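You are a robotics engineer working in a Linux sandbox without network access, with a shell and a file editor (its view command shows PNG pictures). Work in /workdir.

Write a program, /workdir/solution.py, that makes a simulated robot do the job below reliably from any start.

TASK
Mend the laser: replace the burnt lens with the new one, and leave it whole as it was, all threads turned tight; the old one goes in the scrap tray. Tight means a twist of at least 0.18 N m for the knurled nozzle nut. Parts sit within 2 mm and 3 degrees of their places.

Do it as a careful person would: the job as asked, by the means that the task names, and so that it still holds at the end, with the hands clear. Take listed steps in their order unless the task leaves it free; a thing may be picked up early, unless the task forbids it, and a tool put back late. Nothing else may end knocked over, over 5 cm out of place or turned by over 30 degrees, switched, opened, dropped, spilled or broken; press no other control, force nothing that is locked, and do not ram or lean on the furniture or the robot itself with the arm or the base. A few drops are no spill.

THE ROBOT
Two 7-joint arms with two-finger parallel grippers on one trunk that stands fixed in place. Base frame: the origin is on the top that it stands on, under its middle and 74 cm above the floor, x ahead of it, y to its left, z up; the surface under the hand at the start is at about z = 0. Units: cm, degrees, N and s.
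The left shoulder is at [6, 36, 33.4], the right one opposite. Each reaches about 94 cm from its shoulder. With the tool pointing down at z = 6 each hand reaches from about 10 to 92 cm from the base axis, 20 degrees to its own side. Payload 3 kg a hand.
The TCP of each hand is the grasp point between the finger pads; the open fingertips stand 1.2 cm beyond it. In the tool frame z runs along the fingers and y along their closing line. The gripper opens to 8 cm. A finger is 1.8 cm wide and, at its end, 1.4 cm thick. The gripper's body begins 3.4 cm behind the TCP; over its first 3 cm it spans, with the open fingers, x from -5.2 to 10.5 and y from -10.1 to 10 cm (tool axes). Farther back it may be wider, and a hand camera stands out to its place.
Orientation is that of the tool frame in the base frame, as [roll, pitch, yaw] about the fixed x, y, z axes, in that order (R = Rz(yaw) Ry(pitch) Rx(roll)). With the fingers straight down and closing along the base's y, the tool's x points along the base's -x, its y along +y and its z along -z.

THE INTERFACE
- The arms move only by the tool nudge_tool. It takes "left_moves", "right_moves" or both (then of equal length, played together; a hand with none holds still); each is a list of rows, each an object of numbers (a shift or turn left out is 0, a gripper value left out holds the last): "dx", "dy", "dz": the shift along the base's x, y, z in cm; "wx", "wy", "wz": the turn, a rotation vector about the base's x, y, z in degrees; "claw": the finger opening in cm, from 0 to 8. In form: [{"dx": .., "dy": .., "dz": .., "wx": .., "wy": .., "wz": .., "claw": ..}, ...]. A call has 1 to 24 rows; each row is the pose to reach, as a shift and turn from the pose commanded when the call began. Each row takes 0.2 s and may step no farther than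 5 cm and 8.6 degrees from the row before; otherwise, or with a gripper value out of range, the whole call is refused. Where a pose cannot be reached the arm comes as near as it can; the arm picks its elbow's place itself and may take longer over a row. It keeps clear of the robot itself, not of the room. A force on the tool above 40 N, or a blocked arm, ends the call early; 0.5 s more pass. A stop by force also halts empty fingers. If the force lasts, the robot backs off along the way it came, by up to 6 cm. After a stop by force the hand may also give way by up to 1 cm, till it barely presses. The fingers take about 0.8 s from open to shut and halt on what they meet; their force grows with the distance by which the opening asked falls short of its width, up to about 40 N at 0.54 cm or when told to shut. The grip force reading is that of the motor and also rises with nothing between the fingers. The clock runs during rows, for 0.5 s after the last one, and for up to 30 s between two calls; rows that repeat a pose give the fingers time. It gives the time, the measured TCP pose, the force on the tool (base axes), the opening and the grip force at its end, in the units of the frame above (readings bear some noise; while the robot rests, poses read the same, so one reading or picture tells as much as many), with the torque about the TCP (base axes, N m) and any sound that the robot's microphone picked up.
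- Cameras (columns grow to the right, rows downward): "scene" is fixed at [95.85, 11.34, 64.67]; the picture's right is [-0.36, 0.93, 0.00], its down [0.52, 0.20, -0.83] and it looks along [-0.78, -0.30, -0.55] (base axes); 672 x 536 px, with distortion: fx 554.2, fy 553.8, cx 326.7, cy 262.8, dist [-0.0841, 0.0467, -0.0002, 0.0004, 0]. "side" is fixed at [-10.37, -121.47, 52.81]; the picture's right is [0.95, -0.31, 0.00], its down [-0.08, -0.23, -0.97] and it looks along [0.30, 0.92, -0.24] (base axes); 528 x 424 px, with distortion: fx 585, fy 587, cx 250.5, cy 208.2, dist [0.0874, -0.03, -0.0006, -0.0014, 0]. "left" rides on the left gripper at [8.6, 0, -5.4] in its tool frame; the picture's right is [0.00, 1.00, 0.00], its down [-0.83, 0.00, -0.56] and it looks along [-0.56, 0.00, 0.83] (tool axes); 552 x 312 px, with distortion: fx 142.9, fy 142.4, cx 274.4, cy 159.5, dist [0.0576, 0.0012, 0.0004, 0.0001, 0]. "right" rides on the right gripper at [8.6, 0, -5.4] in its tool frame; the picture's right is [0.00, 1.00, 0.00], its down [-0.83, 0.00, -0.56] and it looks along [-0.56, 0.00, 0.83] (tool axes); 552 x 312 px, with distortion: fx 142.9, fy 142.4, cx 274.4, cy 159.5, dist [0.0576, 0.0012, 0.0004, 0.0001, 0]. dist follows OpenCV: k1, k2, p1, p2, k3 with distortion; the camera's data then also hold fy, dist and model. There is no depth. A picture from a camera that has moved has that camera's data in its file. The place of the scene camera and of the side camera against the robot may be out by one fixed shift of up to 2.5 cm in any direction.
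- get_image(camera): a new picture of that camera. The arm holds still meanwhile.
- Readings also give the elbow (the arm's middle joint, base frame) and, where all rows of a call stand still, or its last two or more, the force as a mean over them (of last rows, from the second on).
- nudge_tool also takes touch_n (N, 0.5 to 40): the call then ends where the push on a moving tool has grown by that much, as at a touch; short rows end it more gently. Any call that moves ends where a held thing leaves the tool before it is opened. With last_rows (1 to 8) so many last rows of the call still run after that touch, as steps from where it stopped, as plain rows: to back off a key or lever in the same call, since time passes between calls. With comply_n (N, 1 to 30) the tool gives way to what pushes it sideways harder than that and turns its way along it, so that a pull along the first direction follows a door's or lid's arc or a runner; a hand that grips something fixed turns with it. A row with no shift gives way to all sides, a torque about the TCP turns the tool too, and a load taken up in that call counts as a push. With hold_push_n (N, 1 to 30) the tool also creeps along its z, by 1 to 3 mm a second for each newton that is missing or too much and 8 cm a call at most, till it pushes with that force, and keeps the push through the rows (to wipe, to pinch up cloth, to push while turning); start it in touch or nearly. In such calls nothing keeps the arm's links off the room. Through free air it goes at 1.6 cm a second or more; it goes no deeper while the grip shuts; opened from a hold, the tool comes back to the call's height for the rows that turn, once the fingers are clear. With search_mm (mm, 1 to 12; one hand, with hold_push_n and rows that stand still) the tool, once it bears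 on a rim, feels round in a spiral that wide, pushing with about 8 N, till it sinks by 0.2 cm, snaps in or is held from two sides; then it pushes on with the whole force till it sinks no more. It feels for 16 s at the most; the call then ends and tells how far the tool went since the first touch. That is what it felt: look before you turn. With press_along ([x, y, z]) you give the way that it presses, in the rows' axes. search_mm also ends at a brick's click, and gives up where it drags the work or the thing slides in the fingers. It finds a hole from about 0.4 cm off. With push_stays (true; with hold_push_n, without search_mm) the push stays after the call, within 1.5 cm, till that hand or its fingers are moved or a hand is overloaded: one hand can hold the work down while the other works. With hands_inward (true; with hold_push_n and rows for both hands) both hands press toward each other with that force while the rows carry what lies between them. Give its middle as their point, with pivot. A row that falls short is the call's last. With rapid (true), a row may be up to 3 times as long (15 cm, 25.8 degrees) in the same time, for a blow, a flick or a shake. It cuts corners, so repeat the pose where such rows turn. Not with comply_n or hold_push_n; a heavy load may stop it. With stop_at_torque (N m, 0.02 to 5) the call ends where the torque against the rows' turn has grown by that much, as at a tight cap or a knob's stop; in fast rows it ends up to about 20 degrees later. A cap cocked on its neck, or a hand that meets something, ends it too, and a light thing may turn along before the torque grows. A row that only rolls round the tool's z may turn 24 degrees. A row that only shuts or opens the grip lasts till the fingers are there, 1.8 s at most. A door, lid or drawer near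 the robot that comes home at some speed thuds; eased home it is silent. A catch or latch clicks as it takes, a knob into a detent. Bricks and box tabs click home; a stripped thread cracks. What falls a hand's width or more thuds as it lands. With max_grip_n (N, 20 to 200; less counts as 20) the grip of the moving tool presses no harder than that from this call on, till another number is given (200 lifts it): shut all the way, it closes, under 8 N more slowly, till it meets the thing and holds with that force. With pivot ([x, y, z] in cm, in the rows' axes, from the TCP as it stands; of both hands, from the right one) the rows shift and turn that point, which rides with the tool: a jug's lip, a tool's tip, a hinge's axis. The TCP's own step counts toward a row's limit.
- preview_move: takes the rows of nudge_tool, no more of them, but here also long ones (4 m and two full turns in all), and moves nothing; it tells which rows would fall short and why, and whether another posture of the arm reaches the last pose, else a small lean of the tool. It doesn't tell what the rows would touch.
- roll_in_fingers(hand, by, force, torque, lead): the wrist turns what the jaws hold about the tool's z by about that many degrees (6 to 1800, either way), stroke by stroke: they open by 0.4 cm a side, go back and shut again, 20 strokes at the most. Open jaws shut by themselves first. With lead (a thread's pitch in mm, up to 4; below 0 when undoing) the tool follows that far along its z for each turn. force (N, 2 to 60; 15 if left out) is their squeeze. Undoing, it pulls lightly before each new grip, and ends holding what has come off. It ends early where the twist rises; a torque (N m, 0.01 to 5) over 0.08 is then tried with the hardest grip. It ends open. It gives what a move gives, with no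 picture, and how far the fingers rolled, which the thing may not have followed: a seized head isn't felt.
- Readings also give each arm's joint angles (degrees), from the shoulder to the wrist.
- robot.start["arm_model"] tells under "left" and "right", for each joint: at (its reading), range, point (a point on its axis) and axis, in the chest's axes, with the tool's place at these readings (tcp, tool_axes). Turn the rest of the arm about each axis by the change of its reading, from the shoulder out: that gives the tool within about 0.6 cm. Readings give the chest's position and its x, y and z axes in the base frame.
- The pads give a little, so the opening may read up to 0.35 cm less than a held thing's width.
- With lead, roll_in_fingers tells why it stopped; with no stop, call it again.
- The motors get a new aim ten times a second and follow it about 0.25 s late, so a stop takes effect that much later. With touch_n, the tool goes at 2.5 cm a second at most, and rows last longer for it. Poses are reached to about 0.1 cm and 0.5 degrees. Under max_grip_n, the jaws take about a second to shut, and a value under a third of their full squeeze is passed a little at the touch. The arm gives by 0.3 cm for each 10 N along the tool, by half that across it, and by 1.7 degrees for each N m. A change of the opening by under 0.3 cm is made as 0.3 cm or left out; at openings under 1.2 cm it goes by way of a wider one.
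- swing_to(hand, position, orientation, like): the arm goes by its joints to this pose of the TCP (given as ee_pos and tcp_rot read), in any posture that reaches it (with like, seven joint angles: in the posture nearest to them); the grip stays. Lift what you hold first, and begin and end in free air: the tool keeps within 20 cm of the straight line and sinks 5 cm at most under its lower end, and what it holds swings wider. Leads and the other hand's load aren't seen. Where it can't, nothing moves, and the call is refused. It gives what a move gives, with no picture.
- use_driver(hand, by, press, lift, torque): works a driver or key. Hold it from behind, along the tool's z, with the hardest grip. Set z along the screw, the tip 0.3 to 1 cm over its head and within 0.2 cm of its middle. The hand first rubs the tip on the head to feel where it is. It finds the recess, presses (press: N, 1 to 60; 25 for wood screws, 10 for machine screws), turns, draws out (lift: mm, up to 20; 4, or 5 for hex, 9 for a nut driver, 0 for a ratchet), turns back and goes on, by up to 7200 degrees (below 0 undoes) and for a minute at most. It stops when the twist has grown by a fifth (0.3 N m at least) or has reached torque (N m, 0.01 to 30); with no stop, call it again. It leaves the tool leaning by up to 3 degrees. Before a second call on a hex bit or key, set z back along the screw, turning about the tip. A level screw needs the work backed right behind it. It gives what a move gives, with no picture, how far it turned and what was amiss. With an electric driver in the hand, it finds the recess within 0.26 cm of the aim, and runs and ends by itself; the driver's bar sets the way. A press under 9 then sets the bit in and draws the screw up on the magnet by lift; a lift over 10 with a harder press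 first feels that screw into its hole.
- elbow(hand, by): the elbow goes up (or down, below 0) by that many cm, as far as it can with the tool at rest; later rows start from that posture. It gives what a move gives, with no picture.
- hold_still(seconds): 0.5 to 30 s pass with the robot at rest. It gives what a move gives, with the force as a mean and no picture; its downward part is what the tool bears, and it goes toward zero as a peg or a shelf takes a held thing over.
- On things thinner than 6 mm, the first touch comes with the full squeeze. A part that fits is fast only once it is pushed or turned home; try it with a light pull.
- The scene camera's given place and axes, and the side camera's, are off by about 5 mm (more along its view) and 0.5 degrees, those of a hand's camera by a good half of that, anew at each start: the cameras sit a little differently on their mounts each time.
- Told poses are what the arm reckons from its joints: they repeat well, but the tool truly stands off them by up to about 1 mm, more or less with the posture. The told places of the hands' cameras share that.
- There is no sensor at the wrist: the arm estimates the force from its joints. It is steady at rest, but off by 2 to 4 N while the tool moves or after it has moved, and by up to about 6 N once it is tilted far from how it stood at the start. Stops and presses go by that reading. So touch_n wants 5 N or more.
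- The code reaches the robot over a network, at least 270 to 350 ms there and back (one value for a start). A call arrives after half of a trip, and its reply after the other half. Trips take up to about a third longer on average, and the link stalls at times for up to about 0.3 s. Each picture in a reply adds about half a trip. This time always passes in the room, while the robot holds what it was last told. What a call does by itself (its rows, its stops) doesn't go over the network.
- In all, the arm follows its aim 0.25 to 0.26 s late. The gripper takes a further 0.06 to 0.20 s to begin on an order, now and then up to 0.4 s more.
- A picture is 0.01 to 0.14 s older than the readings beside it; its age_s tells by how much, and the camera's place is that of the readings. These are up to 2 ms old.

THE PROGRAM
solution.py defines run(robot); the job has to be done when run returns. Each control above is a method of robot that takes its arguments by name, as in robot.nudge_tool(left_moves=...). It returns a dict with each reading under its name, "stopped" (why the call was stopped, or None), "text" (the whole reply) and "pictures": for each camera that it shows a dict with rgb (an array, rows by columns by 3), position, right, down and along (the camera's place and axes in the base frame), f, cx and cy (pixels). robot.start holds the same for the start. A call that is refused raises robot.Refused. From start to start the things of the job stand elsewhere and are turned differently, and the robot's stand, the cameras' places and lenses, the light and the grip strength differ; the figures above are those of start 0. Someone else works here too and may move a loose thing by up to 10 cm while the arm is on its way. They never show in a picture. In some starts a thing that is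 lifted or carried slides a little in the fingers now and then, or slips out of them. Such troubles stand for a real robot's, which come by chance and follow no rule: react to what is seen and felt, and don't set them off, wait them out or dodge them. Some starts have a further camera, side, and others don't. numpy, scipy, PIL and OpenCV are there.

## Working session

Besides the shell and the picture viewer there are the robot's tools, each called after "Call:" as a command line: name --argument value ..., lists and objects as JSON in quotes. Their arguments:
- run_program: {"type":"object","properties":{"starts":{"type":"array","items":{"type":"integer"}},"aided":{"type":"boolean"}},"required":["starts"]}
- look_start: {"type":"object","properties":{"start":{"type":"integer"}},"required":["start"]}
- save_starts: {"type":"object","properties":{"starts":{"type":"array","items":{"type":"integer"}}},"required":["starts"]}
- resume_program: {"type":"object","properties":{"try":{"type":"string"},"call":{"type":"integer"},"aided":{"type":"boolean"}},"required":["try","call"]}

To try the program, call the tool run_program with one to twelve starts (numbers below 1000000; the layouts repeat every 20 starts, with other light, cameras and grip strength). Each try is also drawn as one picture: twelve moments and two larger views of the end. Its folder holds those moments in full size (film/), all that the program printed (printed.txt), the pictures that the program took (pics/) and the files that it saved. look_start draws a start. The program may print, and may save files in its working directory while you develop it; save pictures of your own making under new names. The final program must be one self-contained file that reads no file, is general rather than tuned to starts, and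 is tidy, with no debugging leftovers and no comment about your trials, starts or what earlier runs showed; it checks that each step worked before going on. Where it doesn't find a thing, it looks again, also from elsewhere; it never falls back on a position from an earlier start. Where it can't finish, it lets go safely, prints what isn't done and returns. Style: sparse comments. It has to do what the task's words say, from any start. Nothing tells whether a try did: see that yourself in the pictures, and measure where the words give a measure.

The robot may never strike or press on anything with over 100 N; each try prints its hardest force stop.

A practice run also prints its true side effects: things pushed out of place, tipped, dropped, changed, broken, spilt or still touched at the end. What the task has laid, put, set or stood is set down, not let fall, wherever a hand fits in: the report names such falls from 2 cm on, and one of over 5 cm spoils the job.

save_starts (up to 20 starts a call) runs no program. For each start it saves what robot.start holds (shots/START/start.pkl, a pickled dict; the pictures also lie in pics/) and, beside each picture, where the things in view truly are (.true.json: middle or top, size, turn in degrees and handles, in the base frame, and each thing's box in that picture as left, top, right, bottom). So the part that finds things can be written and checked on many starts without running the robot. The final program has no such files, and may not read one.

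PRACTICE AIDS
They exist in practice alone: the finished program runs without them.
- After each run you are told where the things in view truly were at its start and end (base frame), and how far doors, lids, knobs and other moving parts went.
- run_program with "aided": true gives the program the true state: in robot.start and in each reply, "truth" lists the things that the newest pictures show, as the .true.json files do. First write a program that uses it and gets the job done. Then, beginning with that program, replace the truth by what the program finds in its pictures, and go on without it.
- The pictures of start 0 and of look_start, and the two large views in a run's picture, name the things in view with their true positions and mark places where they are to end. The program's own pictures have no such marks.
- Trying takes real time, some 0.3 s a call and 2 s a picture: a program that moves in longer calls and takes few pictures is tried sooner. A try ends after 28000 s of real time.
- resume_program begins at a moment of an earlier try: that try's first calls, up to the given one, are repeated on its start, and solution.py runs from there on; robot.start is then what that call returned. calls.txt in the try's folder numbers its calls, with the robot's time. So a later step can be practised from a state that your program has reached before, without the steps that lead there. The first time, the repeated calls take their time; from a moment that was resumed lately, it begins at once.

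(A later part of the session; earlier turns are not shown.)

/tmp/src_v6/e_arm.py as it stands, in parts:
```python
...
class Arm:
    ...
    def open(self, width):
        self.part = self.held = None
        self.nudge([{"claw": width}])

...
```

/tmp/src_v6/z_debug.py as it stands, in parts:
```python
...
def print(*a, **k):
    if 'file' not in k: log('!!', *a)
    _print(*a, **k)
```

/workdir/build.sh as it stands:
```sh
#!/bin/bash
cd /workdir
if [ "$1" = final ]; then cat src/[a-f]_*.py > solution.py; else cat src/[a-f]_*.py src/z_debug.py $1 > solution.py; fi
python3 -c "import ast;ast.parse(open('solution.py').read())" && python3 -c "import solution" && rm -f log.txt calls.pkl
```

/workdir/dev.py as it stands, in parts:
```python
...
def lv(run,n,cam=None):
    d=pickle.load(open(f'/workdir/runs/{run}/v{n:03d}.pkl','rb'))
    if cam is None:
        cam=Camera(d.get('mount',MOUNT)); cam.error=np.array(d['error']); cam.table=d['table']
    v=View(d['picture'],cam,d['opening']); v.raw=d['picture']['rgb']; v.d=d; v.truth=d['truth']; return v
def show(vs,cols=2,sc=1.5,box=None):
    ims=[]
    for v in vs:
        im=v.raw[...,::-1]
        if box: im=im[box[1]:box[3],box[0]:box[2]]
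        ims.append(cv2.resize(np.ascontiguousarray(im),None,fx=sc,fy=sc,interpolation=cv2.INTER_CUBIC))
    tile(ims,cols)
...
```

Call:
resume_program --try "runs/032_start207" --call 250 --aided true

```text
start 207: the program ran to its end; ended at 889 s after 190 calls; force stops 0; side effects: none; picture: runs/034_start207/film.png
truly, at the start (base frame, cm): lens middle [21.5, -19.0, 1.0], turned -141.0 degrees; gas nozzle middle [31.0, -1.0, 12.0], turned -90.0 degrees; knurled nozzle nut middle [31.0, 4.5, 10.6], turned -90.0 degrees; knurled nozzle nut middle [31.0, -6.5, 10.6], turned -90.0 degrees; burnt lens middle [31.0, -1.0, 6.9], turned -90.0 degrees; scrap tray top [31.0, 29.0, 0.4], turned -90.0 degrees; leaflet middle [56.2, -1.1, 13.3], turned -81.0 degrees; scrap tray middle [31.0, 29.0, 1.4], turned -90.0 degrees; torch middle [68.0, 43.0, 2.2], turned -70.0 degrees
truly, at the end (base frame, cm): lens middle [31.0, -0.9, 7.0], turned -140.0 degrees; pressure ring middle [31.0, -0.9, 8.2], turned 59.0 degrees; gas nozzle middle [17.9, 1.8, 3.0], turned -70.0 degrees; knurled nozzle nut middle [37.9, 13.9, 0.8], turned 10.0 degrees; knurled nozzle nut middle [32.0, -22.1, 0.8], turned -13.0 degrees; burnt lens middle [31.0, 28.9, 1.4], turned -134.0 degrees; scrap tray top [31.0, 29.0, 0.4], turned -90.0 degrees
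Trying again: the pressure ring slipped.
ring fitted
```

```bash
cd /workdir && grep -n "lying\|examine \|==\|plan_\|!!\|follow" runs/034_start207/log.txt | grep -v "look " | cut -c1-190 | head -60
```

```text
1:[0|0] == hunt pressure ring
20:[567|18]    lying [18.17 -9.17  1.15] -> [18.23 -9.1   0.85] tilt 180 support 0.89
21:[567|18] -> examine pressure ring True [18.23 -9.1   1.7 ] [([18.1, -9.2, 0.9], 35.0, 180)]
22:[567|18] == take pressure ring
24:[567|19] -> plan_pick pressure ring True cpu 0.5
39:[587|33] -> plan_spot pressure ring False cpu 0.5
42:[587|35] -> plan_spot pressure ring True cpu 0.8
58:[608|50] -> examine pressure ring False [ 18.9  -11.98   3.07] [([18.1, -9.2, 0.9], 35.0, 180)]
59:[608|50] == hunt pressure ring
76:[639|66]    lying [ 22.   -12.     1.15] -> [ 21.9  -11.93   0.85] tilt 180 support 0.88
77:[639|66] -> examine pressure ring True [ 21.9  -11.93   1.7 ] [([21.8, -12.0, 0.9], 135.0, 180)]
78:[639|66] == take pressure ring
84:[655|71] -> plan_pick pressure ring True cpu 0.5
97:[680|83] -> plan_spot pressure ring True cpu 0.4
116:[716|101]    lying [ 35.58 -29.58   1.15] -> [ 35.56 -29.58   0.85] tilt 0 support 0.95
117:[716|101] -> examine pressure ring True [ 35.56 -29.58  -0.  ] [([35.5, -29.6, 0.9], 178.0, 0)]
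118:[716|101] == take pressure ring
125:[734|107] -> plan_pick pressure ring True cpu 0.8
130:[743|111] -> follow pressure ring True [ 35.57 -29.55  -0.  ] [([35.5, -29.6, 0.9], 178.0, 0)]
137:[755|117] !! Trying again: the pressure ring slipped.
138:[755|117] == recover pressure ring
141:[759|119] == hunt pressure ring
158:[784|135]    lying [ 47.5  -30.75   1.15] -> [ 47.61 -30.8    0.85] tilt 180 support 0.83
159:[784|135] -> examine pressure ring True [ 47.61 -30.8    1.7 ] [([47.5, -30.9, 0.9], -7.0, 180)]
160:[784|135] == take pressure ring
162:[784|136] -> plan_pick pressure ring True cpu 0.5
174:[810|147] -> plan_spot pressure ring True cpu 0.4
192:[841|164]    lying [ 22.25 -19.25   1.15] -> [ 22.2  -19.27   0.85] tilt 0 support 0.85
193:[841|164] -> examine pressure ring True [ 22.2  -19.27  -0.  ] [([22.1, -19.4, 0.9], 59.0, 0)]
194:[841|164] == take pressure ring
196:[841|165] -> plan_pick pressure ring True cpu 0.7
201:[854|169] -> follow pressure ring True [ 22.24 -19.37  -0.  ] [([22.1, -19.4, 0.9], 59.0, 0)]
221:[878|183] !! ring fitted
```

```bash
cd /workdir && ./build.sh
```

```text
(no output)
```

Call:
run_program --starts '[306,311,312,317,318,319,302,303,305,307,309,313]' --aided true

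```text
start 306: the program ran to its end; ended at 290 s after 132 calls; force stops 0; side effects: none; picture: runs/035_start306/film.png
truly, at the start (base frame, cm): lens middle [14.9, -9.1, 1.0], turned 19.0 degrees; gas nozzle middle [31.0, -11.0, 12.0], turned -90.0 degrees; knurled nozzle nut middle [31.0, -5.5, 10.6], turned -90.0 degrees; knurled nozzle nut middle [31.0, -16.5, 10.6], turned -90.0 degrees; burnt lens middle [31.0, -11.0, 6.9], turned -90.0 degrees; scrap tray top [31.0, 19.0, 0.4], turned -90.0 degrees; leaflet middle [57.0, -10.6, 13.3], turned -97.0 degrees; torch middle [68.0, 33.0, 2.2], turned -70.0 degrees; scrap tray middle [31.0, 19.0, 1.4], turned -90.0 degrees
truly, at the end (base frame, cm): lens middle [14.9, -9.1, 1.0], turned 19.0 degrees; pressure ring middle [31.0, -11.0, 8.1], turned -90.0 degrees; gas nozzle middle [31.0, -11.0, 12.0], turned -90.0 degrees; knurled nozzle nut middle [31.0, -5.5, 10.6], turned -90.0 degrees; knurled nozzle nut middle [45.0, -5.8, 0.8], turned 137.0 degrees; burnt lens middle [31.0, -11.0, 6.9], turned -90.0 degrees; scrap tray top [31.0, 19.0, 0.4], turned -90.0 degrees
Trying again: the nozzle nut slipped.
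Trying again: the nozzle nut slipped.
Stopped: there is no clear way to the nozzle nut. Not done: take off the nozzle nut; take off the nozzle nut; take off the gas nozzle; take off the pressure ring; put the burnt lens in the scrap tray; fit the new lens; fit the pressure ring; fit the gas nozzle; fit the nozzle nut; fit the nozzle nut; check the nuts

start 311: the program ran to its end; ended at 883 s after 423 calls; force stops 0; side effects: none; picture: runs/035_start311/film.png
truly, at the start (base frame, cm): lens middle [22.3, -29.3, 1.0], turned -81.0 degrees; pressure ring middle [31.0, -6.0, 8.1], turned -90.0 degrees; gas nozzle middle [31.0, -6.0, 12.0], turned -90.0 degrees; knurled nozzle nut middle [31.0, -0.5, 10.6], turned -90.0 degrees; knurled nozzle nut middle [31.0, -11.5, 10.6], turned -90.0 degrees; burnt lens middle [31.0, -6.0, 6.9], turned -90.0 degrees; scrap tray top [31.0, 24.0, 0.4], turned -90.0 degrees; leaflet middle [61.6, -6.1, 13.3], turned -73.0 degrees; torch middle [68.0, 38.0, 2.2], turned -70.0 degrees
truly, at the end (base frame, cm): lens middle [31.0, -6.0, 6.9], turned 179.0 degrees; pressure ring middle [31.1, -6.0, 8.1], turned 25.0 degrees; gas nozzle middle [31.0, -6.0, 12.0], turned -90.0 degrees; knurled nozzle nut middle [31.0, -0.5, 10.6], turned 2.0 degrees; knurled nozzle nut middle [31.0, -11.5, 10.6], turned 59.0 degrees; burnt lens middle [31.1, 24.2, 1.4], turned -134.0 degrees; scrap tray top [31.0, 24.0, 0.4], turned -90.0 degrees
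The lens is replaced and the head is whole and tight.

start 312: the program ran to its end; ended at 878 s after 414 calls; force stops 0; side effects: none; picture: runs/035_start312/film.png
truly, at the start (base frame, cm): lens middle [20.7, -4.7, 1.0], turned 71.0 degrees; pressure ring middle [31.0, -11.0, 8.1], turned -90.0 degrees; gas nozzle middle [31.0, -11.0, 12.0], turned -90.0 degrees; knurled nozzle nut middle [31.0, -5.5, 10.6], turned -90.0 degrees; knurled nozzle nut middle [31.0, -16.5, 10.6], turned -90.0 degrees; burnt lens middle [31.0, -11.0, 6.9], turned -90.0 degrees; scrap tray top [31.0, 19.0, 0.4], turned -90.0 degrees; leaflet middle [55.9, -4.2, 13.3], turned -89.0 degrees; torch middle [68.0, 33.0, 2.2], turned -70.0 degrees
truly, at the end (base frame, cm): lens middle [30.9, -11.0, 6.9], turned -19.0 degrees; pressure ring middle [31.0, -11.0, 8.1], turned -160.0 degrees; gas nozzle middle [31.0, -11.0, 12.0], turned -91.0 degrees; knurled nozzle nut middle [31.0, -5.5, 10.6], turned -3.0 degrees; knurled nozzle nut middle [31.0, -16.5, 10.6], turned 17.0 degrees; burnt lens middle [31.1, 19.1, 1.4], turned -45.0 degrees; scrap tray top [31.0, 19.0, 0.4], turned -90.0 degrees
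Trying again: the pressure ring slipped.
The lens is replaced and the head is whole and tight.

start 317: the program ran to its end; ended at 880 s after 396 calls; force stops 0; side effects: none; picture: runs/035_start317/film.png
truly, at the start (base frame, cm): lens middle [18.3, -18.7, 1.0], turned -42.0 degrees; pressure ring middle [26.0, -1.0, 8.1], turned -90.0 degrees; gas nozzle middle [26.0, -1.0, 12.0], turned -90.0 degrees; knurled nozzle nut middle [26.0, 4.5, 10.6], turned -90.0 degrees; knurled nozzle nut middle [26.0, -6.5, 10.6], turned -90.0 degrees; burnt lens middle [26.0, -1.0, 6.9], turned -90.0 degrees; scrap tray top [26.0, 29.0, 0.4], turned -90.0 degrees; leaflet middle [48.6, -4.3, 13.3], turned -71.0 degrees
truly, at the end (base frame, cm): lens middle [26.0, -1.1, 6.9], turned -49.0 degrees; pressure ring middle [26.1, -1.1, 8.1], turned 25.0 degrees; gas nozzle middle [25.9, -1.0, 12.0], turned -90.0 degrees; knurled nozzle nut middle [26.0, 4.5, 10.6], turned 148.0 degrees; knurled nozzle nut middle [26.0, -6.5, 10.6], turned 107.0 degrees; burnt lens middle [26.0, 29.1, 1.4], turned -45.0 degrees; scrap tray top [26.0, 29.0, 0.4], turned -90.0 degrees
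The lens is replaced and the head is whole and tight.

start 318: the program ran to its end; ended at 934 s after 440 calls; force stops 0; side effects: none; picture: runs/035_start318/film.png
truly, at the start (base frame, cm): lens middle [22.0, -19.9, 1.0], turned 33.0 degrees; pressure ring middle [31.0, -11.0, 8.1], turned -90.0 degrees; gas nozzle middle [31.0, -11.0, 12.0], turned -90.0 degrees; knurled nozzle nut middle [31.0, -5.5, 10.6], turned -90.0 degrees; knurled nozzle nut middle [31.0, -16.5, 10.6], turned -90.0 degrees; burnt lens middle [31.0, -11.0, 6.9], turned -90.0 degrees; scrap tray top [31.0, 19.0, 0.4], turned -90.0 degrees; leaflet middle [61.2, -13.7, 13.3], turned -92.0 degrees; scrap tray middle [31.0, 19.0, 1.4], turned -90.0 degrees
truly, at the end (base frame, cm): lens middle [31.0, -11.0, 6.9], turned 54.0 degrees; pressure ring middle [31.0, -11.0, 8.1], turned -90.0 degrees; gas nozzle middle [31.0, -11.1, 12.0], turned -90.0 degrees; knurled nozzle nut middle [31.0, -5.5, 10.6], turned -4.0 degrees; knurled nozzle nut middle [31.0, -16.5, 10.6], turned -21.0 degrees; burnt lens middle [31.1, 18.8, 1.4], turned -46.0 degrees; scrap tray top [31.0, 19.0, 0.4], turned -90.0 degrees
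The lens is replaced and the head is whole and tight.

start 319: the program ran to its end; ended at 890 s after 415 calls; force stops 0; side effects: none; picture: runs/035_start319/film.png
truly, at the start (base frame, cm): lens middle [38.5, -22.5, 1.0], turned 180.0 degrees; pressure ring middle [31.0, -1.0, 8.1], turned -90.0 degrees; gas nozzle middle [31.0, -1.0, 12.0], turned -90.0 degrees; knurled nozzle nut middle [31.0, 4.5, 10.6], turned -90.0 degrees; knurled nozzle nut middle [31.0, -6.5, 10.6], turned -90.0 degrees; burnt lens middle [31.0, -1.0, 6.9], turned -90.0 degrees; scrap tray top [31.0, 29.0, 0.4], turned -90.0 degrees; leaflet middle [65.0, -2.4, 13.3], turned -93.0 degrees; scrap tray middle [31.0, 29.0, 1.4], turned -90.0 degrees; torch middle [68.0, 43.0, 2.2], turned -70.0 degrees
truly, at the end (base frame, cm): lens middle [30.9, -1.0, 6.9], turned 174.0 degrees; pressure ring middle [31.0, -1.0, 8.1], turned -80.0 degrees; gas nozzle middle [30.9, -1.0, 12.0], turned -90.0 degrees; knurled nozzle nut middle [31.0, 4.5, 10.6], turned 84.0 degrees; knurled nozzle nut middle [31.0, -6.5, 10.6], turned -91.0 degrees; burnt lens middle [31.1, 29.0, 1.4], turned -134.0 degrees; scrap tray top [31.0, 29.0, 0.4], turned -90.0 degrees
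Trying again: the new lens slipped.
The lens is replaced and the head is whole and tight.

start 302: the program ran to its end; ended at 903 s after 430 calls; force stops 0; side effects: none; picture: runs/035_start302/film.png
truly, at the start (base frame, cm): lens middle [29.9, -28.3, 1.0], turned -42.0 degrees; gas nozzle middle [26.0, -6.0, 12.0], turned -90.0 degrees; knurled nozzle nut middle [26.0, -0.5, 10.6], turned -90.0 degrees; knurled nozzle nut middle [26.0, -11.5, 10.6], turned -90.0 degrees; burnt lens middle [26.0, -6.0, 6.9], turned -90.0 degrees; scrap tray top [26.0, 24.0, 0.4], turned -90.0 degrees; leaflet middle [56.7, -4.0, 13.3], turned -106.0 degrees; torch middle [63.0, 38.0, 2.2], turned -70.0 degrees; scrap tray middle [26.0, 24.0, 1.4], turned -90.0 degrees
truly, at the end (base frame, cm): lens middle [26.0, -6.0, 6.9], turned -42.0 degrees; pressure ring middle [26.0, -5.9, 8.1], turned -71.0 degrees; gas nozzle middle [25.9, -6.0, 12.0], turned -90.0 degrees; knurled nozzle nut middle [26.0, -0.5, 10.6], turned -29.0 degrees; knurled nozzle nut middle [26.0, -11.5, 10.6], turned -16.0 degrees; burnt lens middle [26.2, 24.0, 1.4], turned -45.0 degrees; scrap tray top [26.0, 24.0, 0.4], turned -90.0 degrees
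Trying again: the pressure ring slipped.
The lens is replaced and the head is whole and tight.

start 303: the program ran to its end; ended at 872 s after 422 calls; force stops 0; side effects: none; picture: runs/035_start303/film.png
truly, at the start (base frame, cm): lens middle [14.4, -8.7, 1.0], turned 91.0 degrees; pressure ring middle [26.0, -6.0, 8.1], turned -90.0 degrees; gas nozzle middle [26.0, -6.0, 12.0], turned -90.0 degrees; knurled nozzle nut middle [26.0, -0.5, 10.6], turned -90.0 degrees; knurled nozzle nut middle [26.0, -11.5, 10.6], turned -90.0 degrees; burnt lens middle [26.0, -6.0, 6.9], turned -90.0 degrees; scrap tray top [26.0, 24.0, 0.4], turned -90.0 degrees; leaflet middle [55.4, -10.3, 13.3], turned -106.0 degrees
truly, at the end (base frame, cm): lens middle [26.0, -5.9, 6.9], turned 1.0 degrees; pressure ring middle [26.0, -5.9, 8.1], turned -90.0 degrees; gas nozzle middle [26.0, -6.1, 12.0], turned -91.0 degrees; knurled nozzle nut middle [26.0, -0.5, 10.6], turned 100.0 degrees; knurled nozzle nut middle [26.0, -11.5, 10.6], turned -24.0 degrees; burnt lens middle [25.8, 24.0, 1.4], turned -45.0 degrees; scrap tray top [26.0, 24.0, 0.4], turned -90.0 degrees
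The lens is replaced and the head is whole and tight.

start 305: the program ran to its end; ended at 838 s after 400 calls; force stops 0; side effects: none; picture: runs/035_start305/film.png
truly, at the start (base frame, cm): lens middle [26.5, -20.1, 1.0], turned 138.0 degrees; pressure ring middle [26.0, -1.0, 8.1], turned -90.0 degrees; gas nozzle middle [26.0, -1.0, 12.0], turned -90.0 degrees; knurled nozzle nut middle [26.0, 4.5, 10.6], turned -90.0 degrees; knurled nozzle nut middle [26.0, -6.5, 10.6], turned -90.0 degrees; burnt lens middle [26.0, -1.0, 6.9], turned -90.0 degrees; scrap tray top [26.0, 29.0, 0.4], turned -90.0 degrees; torch middle [63.0, 43.0, 2.2], turned -70.0 degrees; leaflet middle [55.1, -5.6, 13.3], turned -100.0 degrees
truly, at the end (base frame, cm): lens middle [26.0, -0.9, 6.9], turned -82.0 degrees; pressure ring middle [25.9, -1.0, 8.1], turned -90.0 degrees; gas nozzle middle [25.9, -1.0, 12.0], turned -90.0 degrees; knurled nozzle nut middle [26.0, 4.5, 10.6], turned 82.0 degrees; knurled nozzle nut middle [26.0, -6.5, 10.6], turned 2.0 degrees; burnt lens middle [26.0, 29.1, 1.4], turned -45.0 degrees; scrap tray top [26.0, 29.0, 0.4], turned -90.0 degrees
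The lens is replaced and the head is whole and tight.

start 307: the program ran to its end; ended at 873 s after 426 calls; force stops 0; side effects: none; picture: runs/035_start307/film.png
truly, at the start (base frame, cm): lens middle [21.5, -19.0, 1.0], turned -141.0 degrees; pressure ring middle [31.0, -1.0, 8.1], turned -90.0 degrees; gas nozzle middle [31.0, -1.0, 12.0], turned -90.0 degrees; knurled nozzle nut middle [31.0, 4.5, 10.6], turned -90.0 degrees; knurled nozzle nut middle [31.0, -6.5, 10.6], turned -90.0 degrees; burnt lens middle [31.0, -1.0, 6.9], turned -90.0 degrees; scrap tray top [31.0, 29.0, 0.4], turned -90.0 degrees; leaflet middle [56.2, -1.1, 13.3], turned -81.0 degrees; torch middle [68.0, 43.0, 2.2], turned -70.0 degrees
truly, at the end (base frame, cm): lens middle [31.0, -0.9, 6.9], turned -142.0 degrees; pressure ring middle [31.0, -0.9, 8.1], turned -90.0 degrees; gas nozzle middle [31.0, -1.0, 12.0], turned -90.0 degrees; knurled nozzle nut middle [31.0, 4.5, 10.6], turned 2.0 degrees; knurled nozzle nut middle [31.0, -6.5, 10.6], turned 115.0 degrees; burnt lens middle [31.0, 29.0, 1.4], turned -134.0 degrees; scrap tray top [31.0, 29.0, 0.4], turned -90.0 degrees
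Trying again: the nozzle nut slipped.
The lens is replaced and the head is whole and tight.

start 309: the program ran to its end; ended at 975 s after 474 calls; force stops 0; side effects: none; picture: runs/035_start309/film.png
truly, at the start (base frame, cm): lens middle [35.2, -19.2, 1.0], turned -6.0 degrees; gas nozzle middle [26.0, -6.0, 12.0], turned -90.0 degrees; knurled nozzle nut middle [26.0, -0.5, 10.6], turned -90.0 degrees; knurled nozzle nut middle [26.0, -11.5, 10.6], turned -90.0 degrees; burnt lens middle [26.0, -6.0, 6.9], turned -90.0 degrees; scrap tray top [26.0, 24.0, 0.4], turned -90.0 degrees; leaflet middle [53.1, 4.9, 13.3], turned -86.0 degrees; torch middle [63.0, 38.0, 2.2], turned -70.0 degrees
truly, at the end (base frame, cm): lens middle [25.9, -6.0, 6.9], turned 126.0 degrees; gas nozzle middle [26.1, -6.1, 12.0], turned -90.0 degrees; knurled nozzle nut middle [26.0, -0.5, 10.6], turned 150.0 degrees; knurled nozzle nut middle [26.0, -11.5, 10.6], turned -116.0 degrees; burnt lens middle [26.1, 24.0, 1.4], turned -134.0 degrees; scrap tray top [26.0, 24.0, 0.4], turned -90.0 degrees
Trying again: the gas nozzle slipped.
Trying again: the nozzle nut slipped.
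The lens is replaced and the head is whole and tight.

start 313: the program ran to its end; ended at 854 s after 397 calls; force stops 0; side effects: none; picture: runs/035_start313/film.png
truly, at the start (base frame, cm): lens middle [14.1, -0.5, 1.0], turned -116.0 degrees; pressure ring middle [26.0, 4.0, 8.1], turned -90.0 degrees; gas nozzle middle [26.0, 4.0, 12.0], turned -90.0 degrees; knurled nozzle nut middle [26.0, 9.5, 10.6], turned -90.0 degrees; knurled nozzle nut middle [26.0, -1.5, 10.6], turned -90.0 degrees; burnt lens middle [26.0, 4.0, 6.9], turned -90.0 degrees; scrap tray top [26.0, 34.0, 0.4], turned -90.0 degrees; leaflet middle [58.2, -5.2, 13.3], turned -101.0 degrees; torch middle [63.0, 48.0, 2.2], turned -70.0 degrees
truly, at the end (base frame, cm): lens middle [26.0, 4.1, 6.9], turned -17.0 degrees; pressure ring middle [26.1, 4.1, 8.1], turned -90.0 degrees; gas nozzle middle [26.0, 4.0, 12.0], turned -89.0 degrees; knurled nozzle nut middle [26.0, 9.5, 10.6], turned 21.0 degrees; knurled nozzle nut middle [26.0, -1.5, 10.6], turned 50.0 degrees; burnt lens middle [26.0, 34.1, 1.4], turned -134.0 degrees; scrap tray top [26.0, 34.0, 0.4], turned -90.0 degrees
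The lens is replaced and the head is whole and tight.
```

```bash
cd /workdir && cat /tmp/c.sh; /tmp/c.sh 035_start306 55 135 210
```

```text
#!/bin/bash
# run, first call, last call, width
awk -v a=$2 -v b=$3 '{s=$1; sub(/.*\|/,"",s); sub(/\].*/,"",s); if (s+0>=a && s+0<=b) print}' /workdir/runs/$1/log.txt | grep -v 'preview.*False\|straighten\|ghten<tr\|\] look \|settle<\|<genexpr>\|roll<swivel\|travel<overviews\|preview' | sed -e 's/ Tz [-0-9.]*//' -e 's/ g [0-9.]* / /' -e 's/(the readings are from.*//' -e 's/stopped in row/row/' -e 's/the force on the tool//' -e 's/ el \[[^]]*\]//' -e 's/^\[[0-9]*|/[/' -e 's/  */ /g' -e 's/ q1,3,7 [-0-9]* [-0-9]* [-0-9]*//' -e 's/ changed by as much as was asked/ touch/' -e 's/ (left hand)//' -e 's/ (right hand)//' | cut -c1-${4:-200}
[55] l move<travel<approach_fitted [ 31.06 -16.72 14.99] yaw -179.9 tilt 0.1 F [-0.6, 1.4, 1.0] w 3.31 
[56] l move<travel<approach_fitted [ 30.97 -16.59 14.59] yaw -180.0 tilt 0.1 F [-0.7, 1.5, 0.1] w 3.31 
[57] l move<descend_onto<approach_fitted [ 30.98 -16.76 12.65] yaw -179.9 tilt 0.3 F [0.2, 1.4, 2.7] w 3.31 
[58] l move<descend_onto<approach_fitted [ 31.04 -16.67 12.16] yaw -179.9 tilt 0.1 F [0.4, 0.8, -0.8] w 3.31 
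[60] l regrip<unscrew<take_out [ 30.98 -16.63 12.18] yaw 102.5 tilt 0.3 F [0.8, 1.0, 0.4] w 2.45 
[61] l stroke<unscrew<take_out [ 30.95 -16.63 12.28] yaw 27.6 tilt 0.2 F [2.3, 0.3, -0.2] w 2.45 
[62] l regrip<unscrew<take_out [ 30.97 -16.6 12.07] yaw 118.9 tilt 0.1 F [1.7, 2.9, 1.6] w 2.45 
[63] l stroke<unscrew<take_out [ 30.98 -16.61 12.15] yaw 44.4 tilt 0.3 F [2.3, -1.4, -0.1] w 2.45 
[64] l regrip<unscrew<take_out [ 30.97 -16.62 12.21] yaw 119.9 tilt 0.4 F [1.8, 1.9, 2.4] w 2.48 
[65] l stroke<unscrew<take_out [ 30.97 -16.59 12.29] yaw 45.1 tilt 0.4 F [0.2, 0.5, 2.4] w 2.48 
[66] l regrip<unscrew<take_out [ 31.04 -16.66 12.14] yaw 120.1 tilt 0.3 F [2.3, 0.2, -1.3] w 2.45 
[67] l stroke<unscrew<take_out [ 30.92 -16.65 12.22] yaw 45.3 tilt 0.3 F [-0.4, -0.1, 1.2] w 2.45 
[68] l regrip<unscrew<take_out [ 30.97 -16.6 12.17] yaw 119.7 tilt 0.1 F [0.0, 1.0, 0.1] w 2.48 
[69] l stroke<unscrew<take_out [ 30.98 -16.6 12.25] yaw 45.2 tilt 0.4 F [3.1, -1.2, 1.8] w 2.48 
[70] l regrip<unscrew<take_out [ 30.99 -16.63 12.14] yaw 119.9 tilt 0.4 F [0.9, 2.9, 0.5] w 2.45 
[71] l stroke<unscrew<take_out [ 30.97 -16.64 12.23] yaw 45.0 tilt 0.3 F [-0.4, 1.3, 1.2] w 2.45 
[72] l regrip<unscrew<take_out [ 30.95 -16.58 12.14] yaw 120.3 tilt 0.2 F [0.4, 3.4, 1.7] w 2.48 
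[73] l stroke<unscrew<take_out [ 31.01 -16.57 12.23] yaw 45.6 tilt 0.1 F [2.4, 1.1, 0.9] w 2.48 
[74] l regrip<unscrew<take_out [ 30.99 -16.62 12.15] yaw 121.0 tilt 0.4 F [3.3, 2.8, 0.7] w 2.45 
[75] l stroke<unscrew<take_out [ 30.93 -16.61 12.22] yaw 46.0 tilt 0.4 F [-0.4, 2.8, 2.3] w 2.45 
[76] l pulls_free<unscrew<take_out [ 30.96 -16.58 13.23] yaw 45.9 tilt 0.4 F [-1.1, 0.8, 0.5] w 2.45 
[77] l move<take_out<take [ 30.95 -16.62 14.89] yaw 45.9 tilt 0.4 F [1.1, 2.9, 1.1] w 0.0 row 6: the held thing left the tool 
[77] !! Trying again: the nozzle nut slipped.
[77] == recover nozzle nut
[78] l open<recover<persist [ 30.95 -16.61 14.88] yaw 45.9 tilt 0.4 F [1.0, 2.9, 1.0] w 3.2 
[79] l recover<persist<run [ 30.95 -16.65 18.87] yaw 45.9 tilt 0.4 F [0.6, 2.1, 1.4] w 3.2 
[80] fit is_seated<find_again<recover at [ 30.77 -16.89 9.63] d [-0.21 -0.22 -0.17] [ 0.12 -0.05 -0. ] support 0.37
[80] -> is_seated nozzle nut False [ 30.95 -16.62 0. ] [([31.0, -5.5, 10.6], -90.0, 0), ([29.5, -16.0, 11.1], 40.0, 90)]
[80] == hunt nozzle nut
[88] l move<travel<close_views [ 30.07 -16.45 24.52] yaw -95.3 tilt 0.1 F [-0.9, 0.0, 0.9] w 3.2 
[89] l move<travel<close_views [ 29.19 -16.13 18.1 ] yaw 9.1 tilt 0.2 F [0.4, 1.3, 1.8] w 3.2 
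[95] lying [ 29.32 -16.01 11. ] -> [ 29.21 -15.87 11.47] tilt 172 support 0.54
[95] -> examine nozzle nut True [ 29.12 -15.78 12.27] [([31.0, -5.5, 10.6], -90.0, 0), ([29.5, -16.0, 11.1], 40.0, 90)]
[95] == take nozzle nut
[96] -> plan_pick nozzle nut True cpu 1.3
[97] l open<spread<pick_up [ 29.14 -16.29 18.12] yaw 128.9 tilt 0.2 F [0.2, 1.2, 0.9] w 4.1 
[98] l move<travel<pick_up [ 29.67 -17.01 15.13] yaw 109.8 tilt 21.8 F [-0.4, 2.9, 1.9] w 4.1 
[99] l move<descend_onto<pick_up [ 29.4 -16.24 12.29] yaw 109.3 tilt 21.8 F [0.8, 1.0, 2.8] w 4.1 
[100] l move<descend_onto<pick_up [ 29.29 -16.06 11.7 ] yaw 109.3 tilt 22.2 F [0.6, 1.7, 2.7] w 4.1 
[103] l close<grip<pick_up [ 29.33 -16.07 11.67] yaw 109.8 tilt 21.8 F [-0.7, 1.5, 1.4] w 2.63 
[104] l move<pick_up<take [ 29.33 -16.05 14.73] yaw 109.8 tilt 21.8 F [1.5, 2.9, -0.1] w 2.63 
[105] -> plan_spot nozzle nut True cpu 0.8
[106] l move<travel<park [ 29.32 -16.05 21.3 ] yaw 109.8 tilt 21.8 F [1.7, 2.2, -0.2] w 2.63 
[107] l move<travel<park [39.64 -3.14 21.34] yaw -176.6 tilt 3.5 F [1.2, 1.1, 2.0] w 0.0 row 13: the held thing left the tool ['heard: thud']
[107] !! Trying again: the nozzle nut slipped.
[107] == recover nozzle nut
[108] l open<recover<persist [39.64 -3.12 21.34] yaw -176.6 tilt 3.6 F [0.7, 1.5, 1.5] w 3.2 
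[109] l recover<persist<run [39.49 -3.12 25.37] yaw -176.6 tilt 3.6 F [-0.5, 3.2, 0.7] w 3.2 
[109] == hunt nozzle nut
[117] l move<travel<close_views [40.46 -2.72 20.29] yaw -78.0 tilt 0.3 F [0.4, 2.2, 1.8] w 3.2 
[118] l move<travel<close_views [41.3 -2.24 9.58] yaw 27.5 tilt 0.4 F [-1.8, 1.1, 2.3] w 3.2 
[125] lying [44.75 -5.75 1.1 ] -> [44.97 -5.95 0.81] tilt 180 support 0.82
[125] -> examine nozzle nut True [44.97 -5.95 1.62] [([31.0, -5.5, 10.6], -90.0, 0), ([45.0, -5.8, 0.8], 137.0, 180)]
[125] == take nozzle nut
[125] -> plan_pick nozzle nut False cpu 0.6
[126] l move<travel<withdraw [41.12 -2.48 10.84] yaw 147.1 tilt 0.3 F [1.4, 0.0, 1.7] w 3.2 
[128] l move<travel<withdraw [53.99 10.59 29.5 ] yaw -110.5 tilt 0.3 F [-0.5, 0.1, 0.1] w 3.2 
[129] l move<travel<withdraw [61.96 27.98 48.04] yaw -8.0 tilt 0.2 F [-0.2, 2.2, 0.0] w 3.2 
[129] -> plan_pick nozzle nut False cpu 0.6
[129] !! Stopped: there is no clear way to the nozzle nut. Not done: take off the nozzle nut; take off the nozzle nut; take off the gas nozzle; take off the pressure ring; put the burnt lens in the scrap tray; 
[130] r open<let_go<run [ 19. -81.99 37.95] yaw -74.0 tilt 0.3 F [0.9, -1.4, -0.6] w 7.99 
[131] r let_go<run<<module> [ 18.94 -81.99 41.95] yaw -73.9 tilt 0.3 F [1.2, -2.3, -0.8] w 7.99 
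[132] r move<travel<withdraw [ 19.07 -82.01 37.98] yaw -74.5 tilt 0.1 F [0.6, -2.5, 0.5] w 7.99 
```

View /workdir/runs/035_start306/film.png

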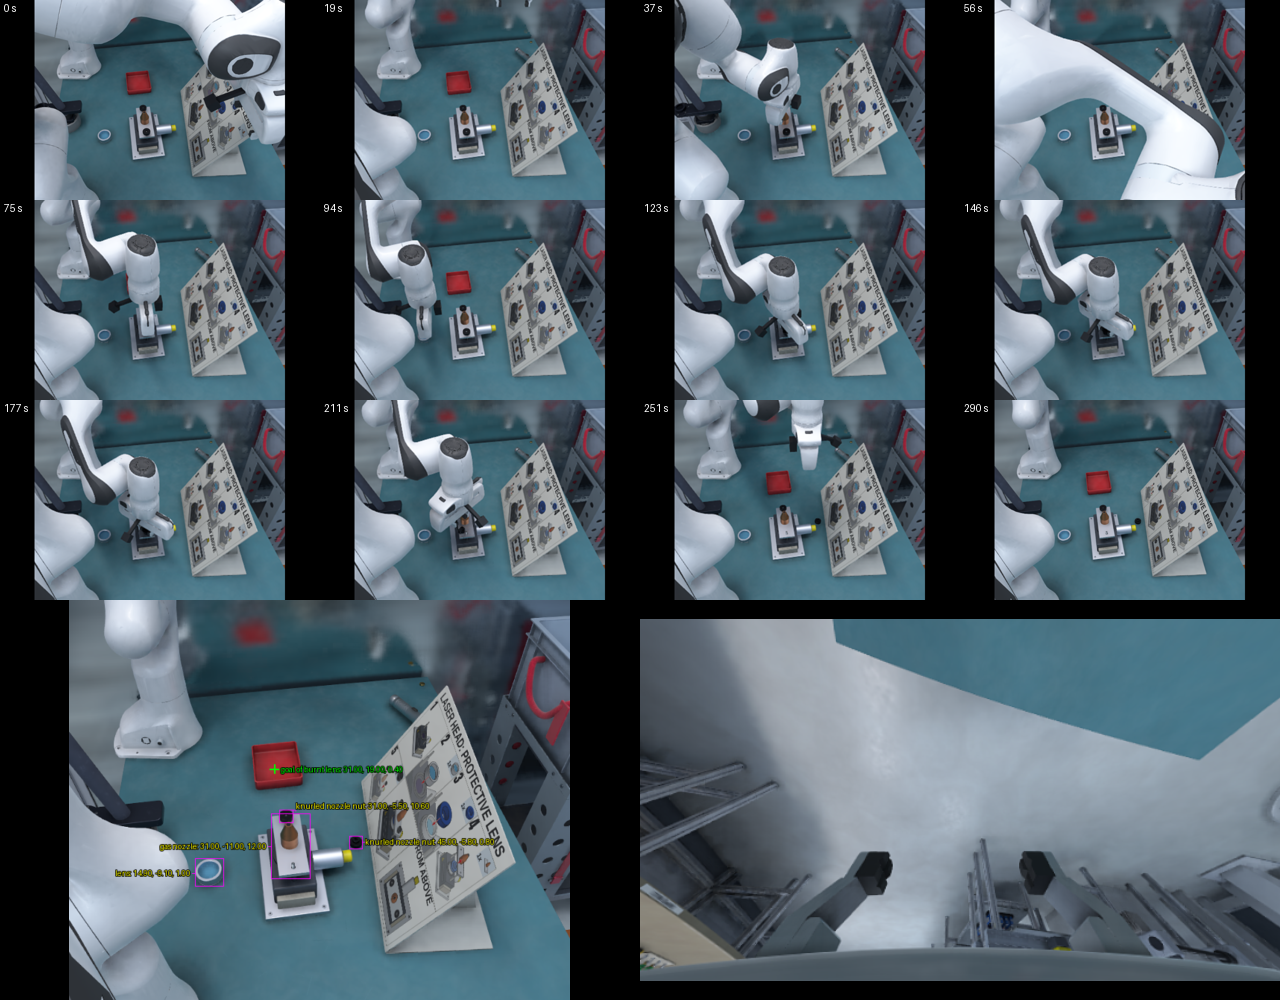

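```bash
cd /workdir && cat /tmp/p1.py; ls runs/035_start306/v*.pkl | tail -3; python3 - <<'E'
exec(open('dev.py').read())
import glob
n=len(glob.glob('runs/035_start306/v*.pkl'))
vs=[lv('035_start306',k) for k in range(n-2,n+1)]
print([t for t in vs[-1].truth if t['name']=='leaflet'], [t for t in vs[-3].truth if t['name']=='leaflet'])
show(vs,2,1.3)
E
```

```text
import sys,pickle,glob,time
src=''.join(open(f).read() for f in sorted(glob.glob('/workdir/src/[a-f]_*.py'))); exec(src)
np.set_printoptions(precision=1,suppress=True,linewidth=200)
class R:
    class Refused(Exception): pass
def put(arm,T):
    j=list(arm.reading('joint angles')); turn,_=arm.wrist_turn(T)
    j[6]+=arm.wrist_sign*(turn-wrap(arm.bearing(T[:3,3])-arm.bearing(arm.tool[:3,3])))
    arm.readings[arm.side+'_joint angles']=j; arm.readings[arm.side+'_ee_pos']=T[:3,3].copy(); arm.readings[arm.side+'_tcp_rot']=Rotation.from_matrix(T[:3,:3]).as_euler('xyz',degrees=True)
def reach(self,way):
    for T in way[-2:]:
        W,b=self.wrist_at(T); sp=np.hypot(self.radius(W[:3,3]),W[2,3]-33.4)
        if not 21<sp<70 or b<-30 or b>175: return False
    return True
Arm.can_follow=reach
def make(run):
    s=int(run.split('start')[1])%20; r=R(); r.start=pickle.load(open(f'/workdir/shots/{s}/start.pkl','rb')); job=Job(r)
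    cams={}
    for n in range(1,9):
        d=pickle.load(open(f'/workdir/runs/{run}/v{n:03d}.pkl','rb'))
        cam=Camera(d['mount']); cam.error=np.array(d['error']); cam.table=d['table']; job.room.note(View(d['picture'],cam,d['opening']))
    d=pickle.load(open(f'/workdir/runs/{run}/v012.pkl','rb')); job.head=d['head']
    for p,(T,f) in zip(job.parts,d['parts']): p.pose,p.fitted=T,f
    job.note_fitted(job.parts[:5]); job.lens.pose=job.lens.pose if job.lens.pose is not None else upright((20,-60,0)); job.tray.pose=job.tray.pose if job.tray.pose is not None else job.head@pose((0,30,0))
    job.main=job.arm=min(job.arms,key=lambda arm: abs(arm.radius(job.head[:3,3])-50)); return job
def lay(kind,xy,tilt,yaw):
    T=upright((0,0,0),yaw)@pose(turn=(0,tilt,0))@pose((0,0,-kind.waist)); z=apply(T,skin(kind.solids,.5))[:,2].min()
    return pose((xy[0],xy[1],-z))@T
def settle(part):
    T=part.pose; t=tilt_of(T); k=part.kind; a=T[:3,2]; yaw=np.degrees(np.arctan2(a[1],a[0]))
    if t<(30 if k is NUT else 55): return upright(part.waist()*(1,1,0),yaw_of(T))
    return lay(k,part.waist(),112 if k is PLATE else 44 if t<60 else 90 if t<125 else 180,yaw)
def trial(job,part,verbose):
    hist=[]
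    for it in range(6):
        if tilt_of(part.pose)<1 and it: return it,hist
        main=job.main; helper=job.other(main); plan=None
        for arm in (helper,main) if helper.radius(part.waist())<19 else (main,helper):
            job.arm=arm; arm.part=None; put(arm,tool_pose(arm.within_reach(part.waist()+(0,0,12)),arm.bearing(part.waist())))
            plan=job.plan_pick(part)
            if plan: break
        if not plan: return 'nopick',hist+[(part.waist(),round(tilt_of(part.pose)))]
        T=plan[0]; put(arm,T); sq=abs(T[:3,1]@part.pose[:3,2])<=.25
        arm.readings[arm.side+'_grip_width']=part.kind.width-.1 if sq else 1.6; job.note_held(part); put(arm,raised(T,3))
        out={}
        def travel(g): put(arm,g)
        def set_down(p,g,o): out['T']=g; put(arm,g); p.pose=g@arm.held; out['t']=tilt_of(p.pose); p.pose=settle(p)
        job.travel=travel; job.set_down=set_down; job.follow=lambda p:True; job.examine=lambda *a:True
        w=part.waist(); t0=tilt_of(part.pose)
        try: job.park(part,job.arms if arm is helper else None)
        except GiveUp: return 'nospot',hist
        hist.append(f"{arm.side[0]}({w[0]:.0f},{w[1]:.0f}) t{t0:.0f} pick{righting_lean(inv(T)):.0f}{'' if sq else 'X'} set{righting_lean(inv(out['T'])):.0f}>{out['t']:.0f}")
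    return 'loop',hist
if __name__=='__main__':
    rng=np.random.default_rng(int(sys.argv[1])); res=[]
    for run in sys.argv[3:]:
        job=make(run); out=[]
        for i in range(int(sys.argv[2])):
            part=[job.nuts[0],job.nuts[0],job.ring,job.plate][i%4]; job.note_fitted(job.parts[:5]); job.lens.pose=job.lens.pose if job.lens.pose is not None else upright((20,-60,0)); job.tray.pose=job.tray.pose if job.tray.pose is not None else job.head@pose((0,30,0))
            if part is job.ring: job.plate.pose=None
            tilt=rng.choice(part.kind.tilts[1:]); job.map_room(part)
            while True:
                a=rng.uniform(0,6.28); xy=job.head[:2,3]+rng.uniform(8,20)*np.array([np.cos(a),np.sin(a)])
                yaw=rng.uniform(0,360); T=lay(part.kind,xy,tilt,yaw); P=apply(T,skin(part.kind.solids))
                if job.room.clearance(P)>.3 and norm(xy)>9: break
            part.pose,part.fitted=T,False; saved=job.plate.pose
            if part is job.ring: job.plate.pose=upright((30,-60,0))
            r,h=trial(job,part,0); out.append(r); res.append(r)
            if isinstance(r,str) or r>3: print('  ',run,'head',job.head[:2,3],part.name,'yaw',round(yaw),r,h)
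        print(run,out,flush=True)
runs/035_start306/v022.pkl
runs/035_start306/v023.pkl
runs/035_start306/v024.pkl
[{'name': 'leaflet', 'centre': [57.0, -10.6, 13.3], 'size': [42.0, 19.3, 26.5], 'yaw': -97.0, 'tilt': 0, 'foot_top_z': [0.0, 26.5]}] [{'name': 'leaflet', 'centre': [57.0, -10.6, 13.3], 'size': [42.0, 19.3, 26.5], 'yaw': -97.0, 'tilt': 0, 'foot_top_z': [0.0, 26.5]}]
```

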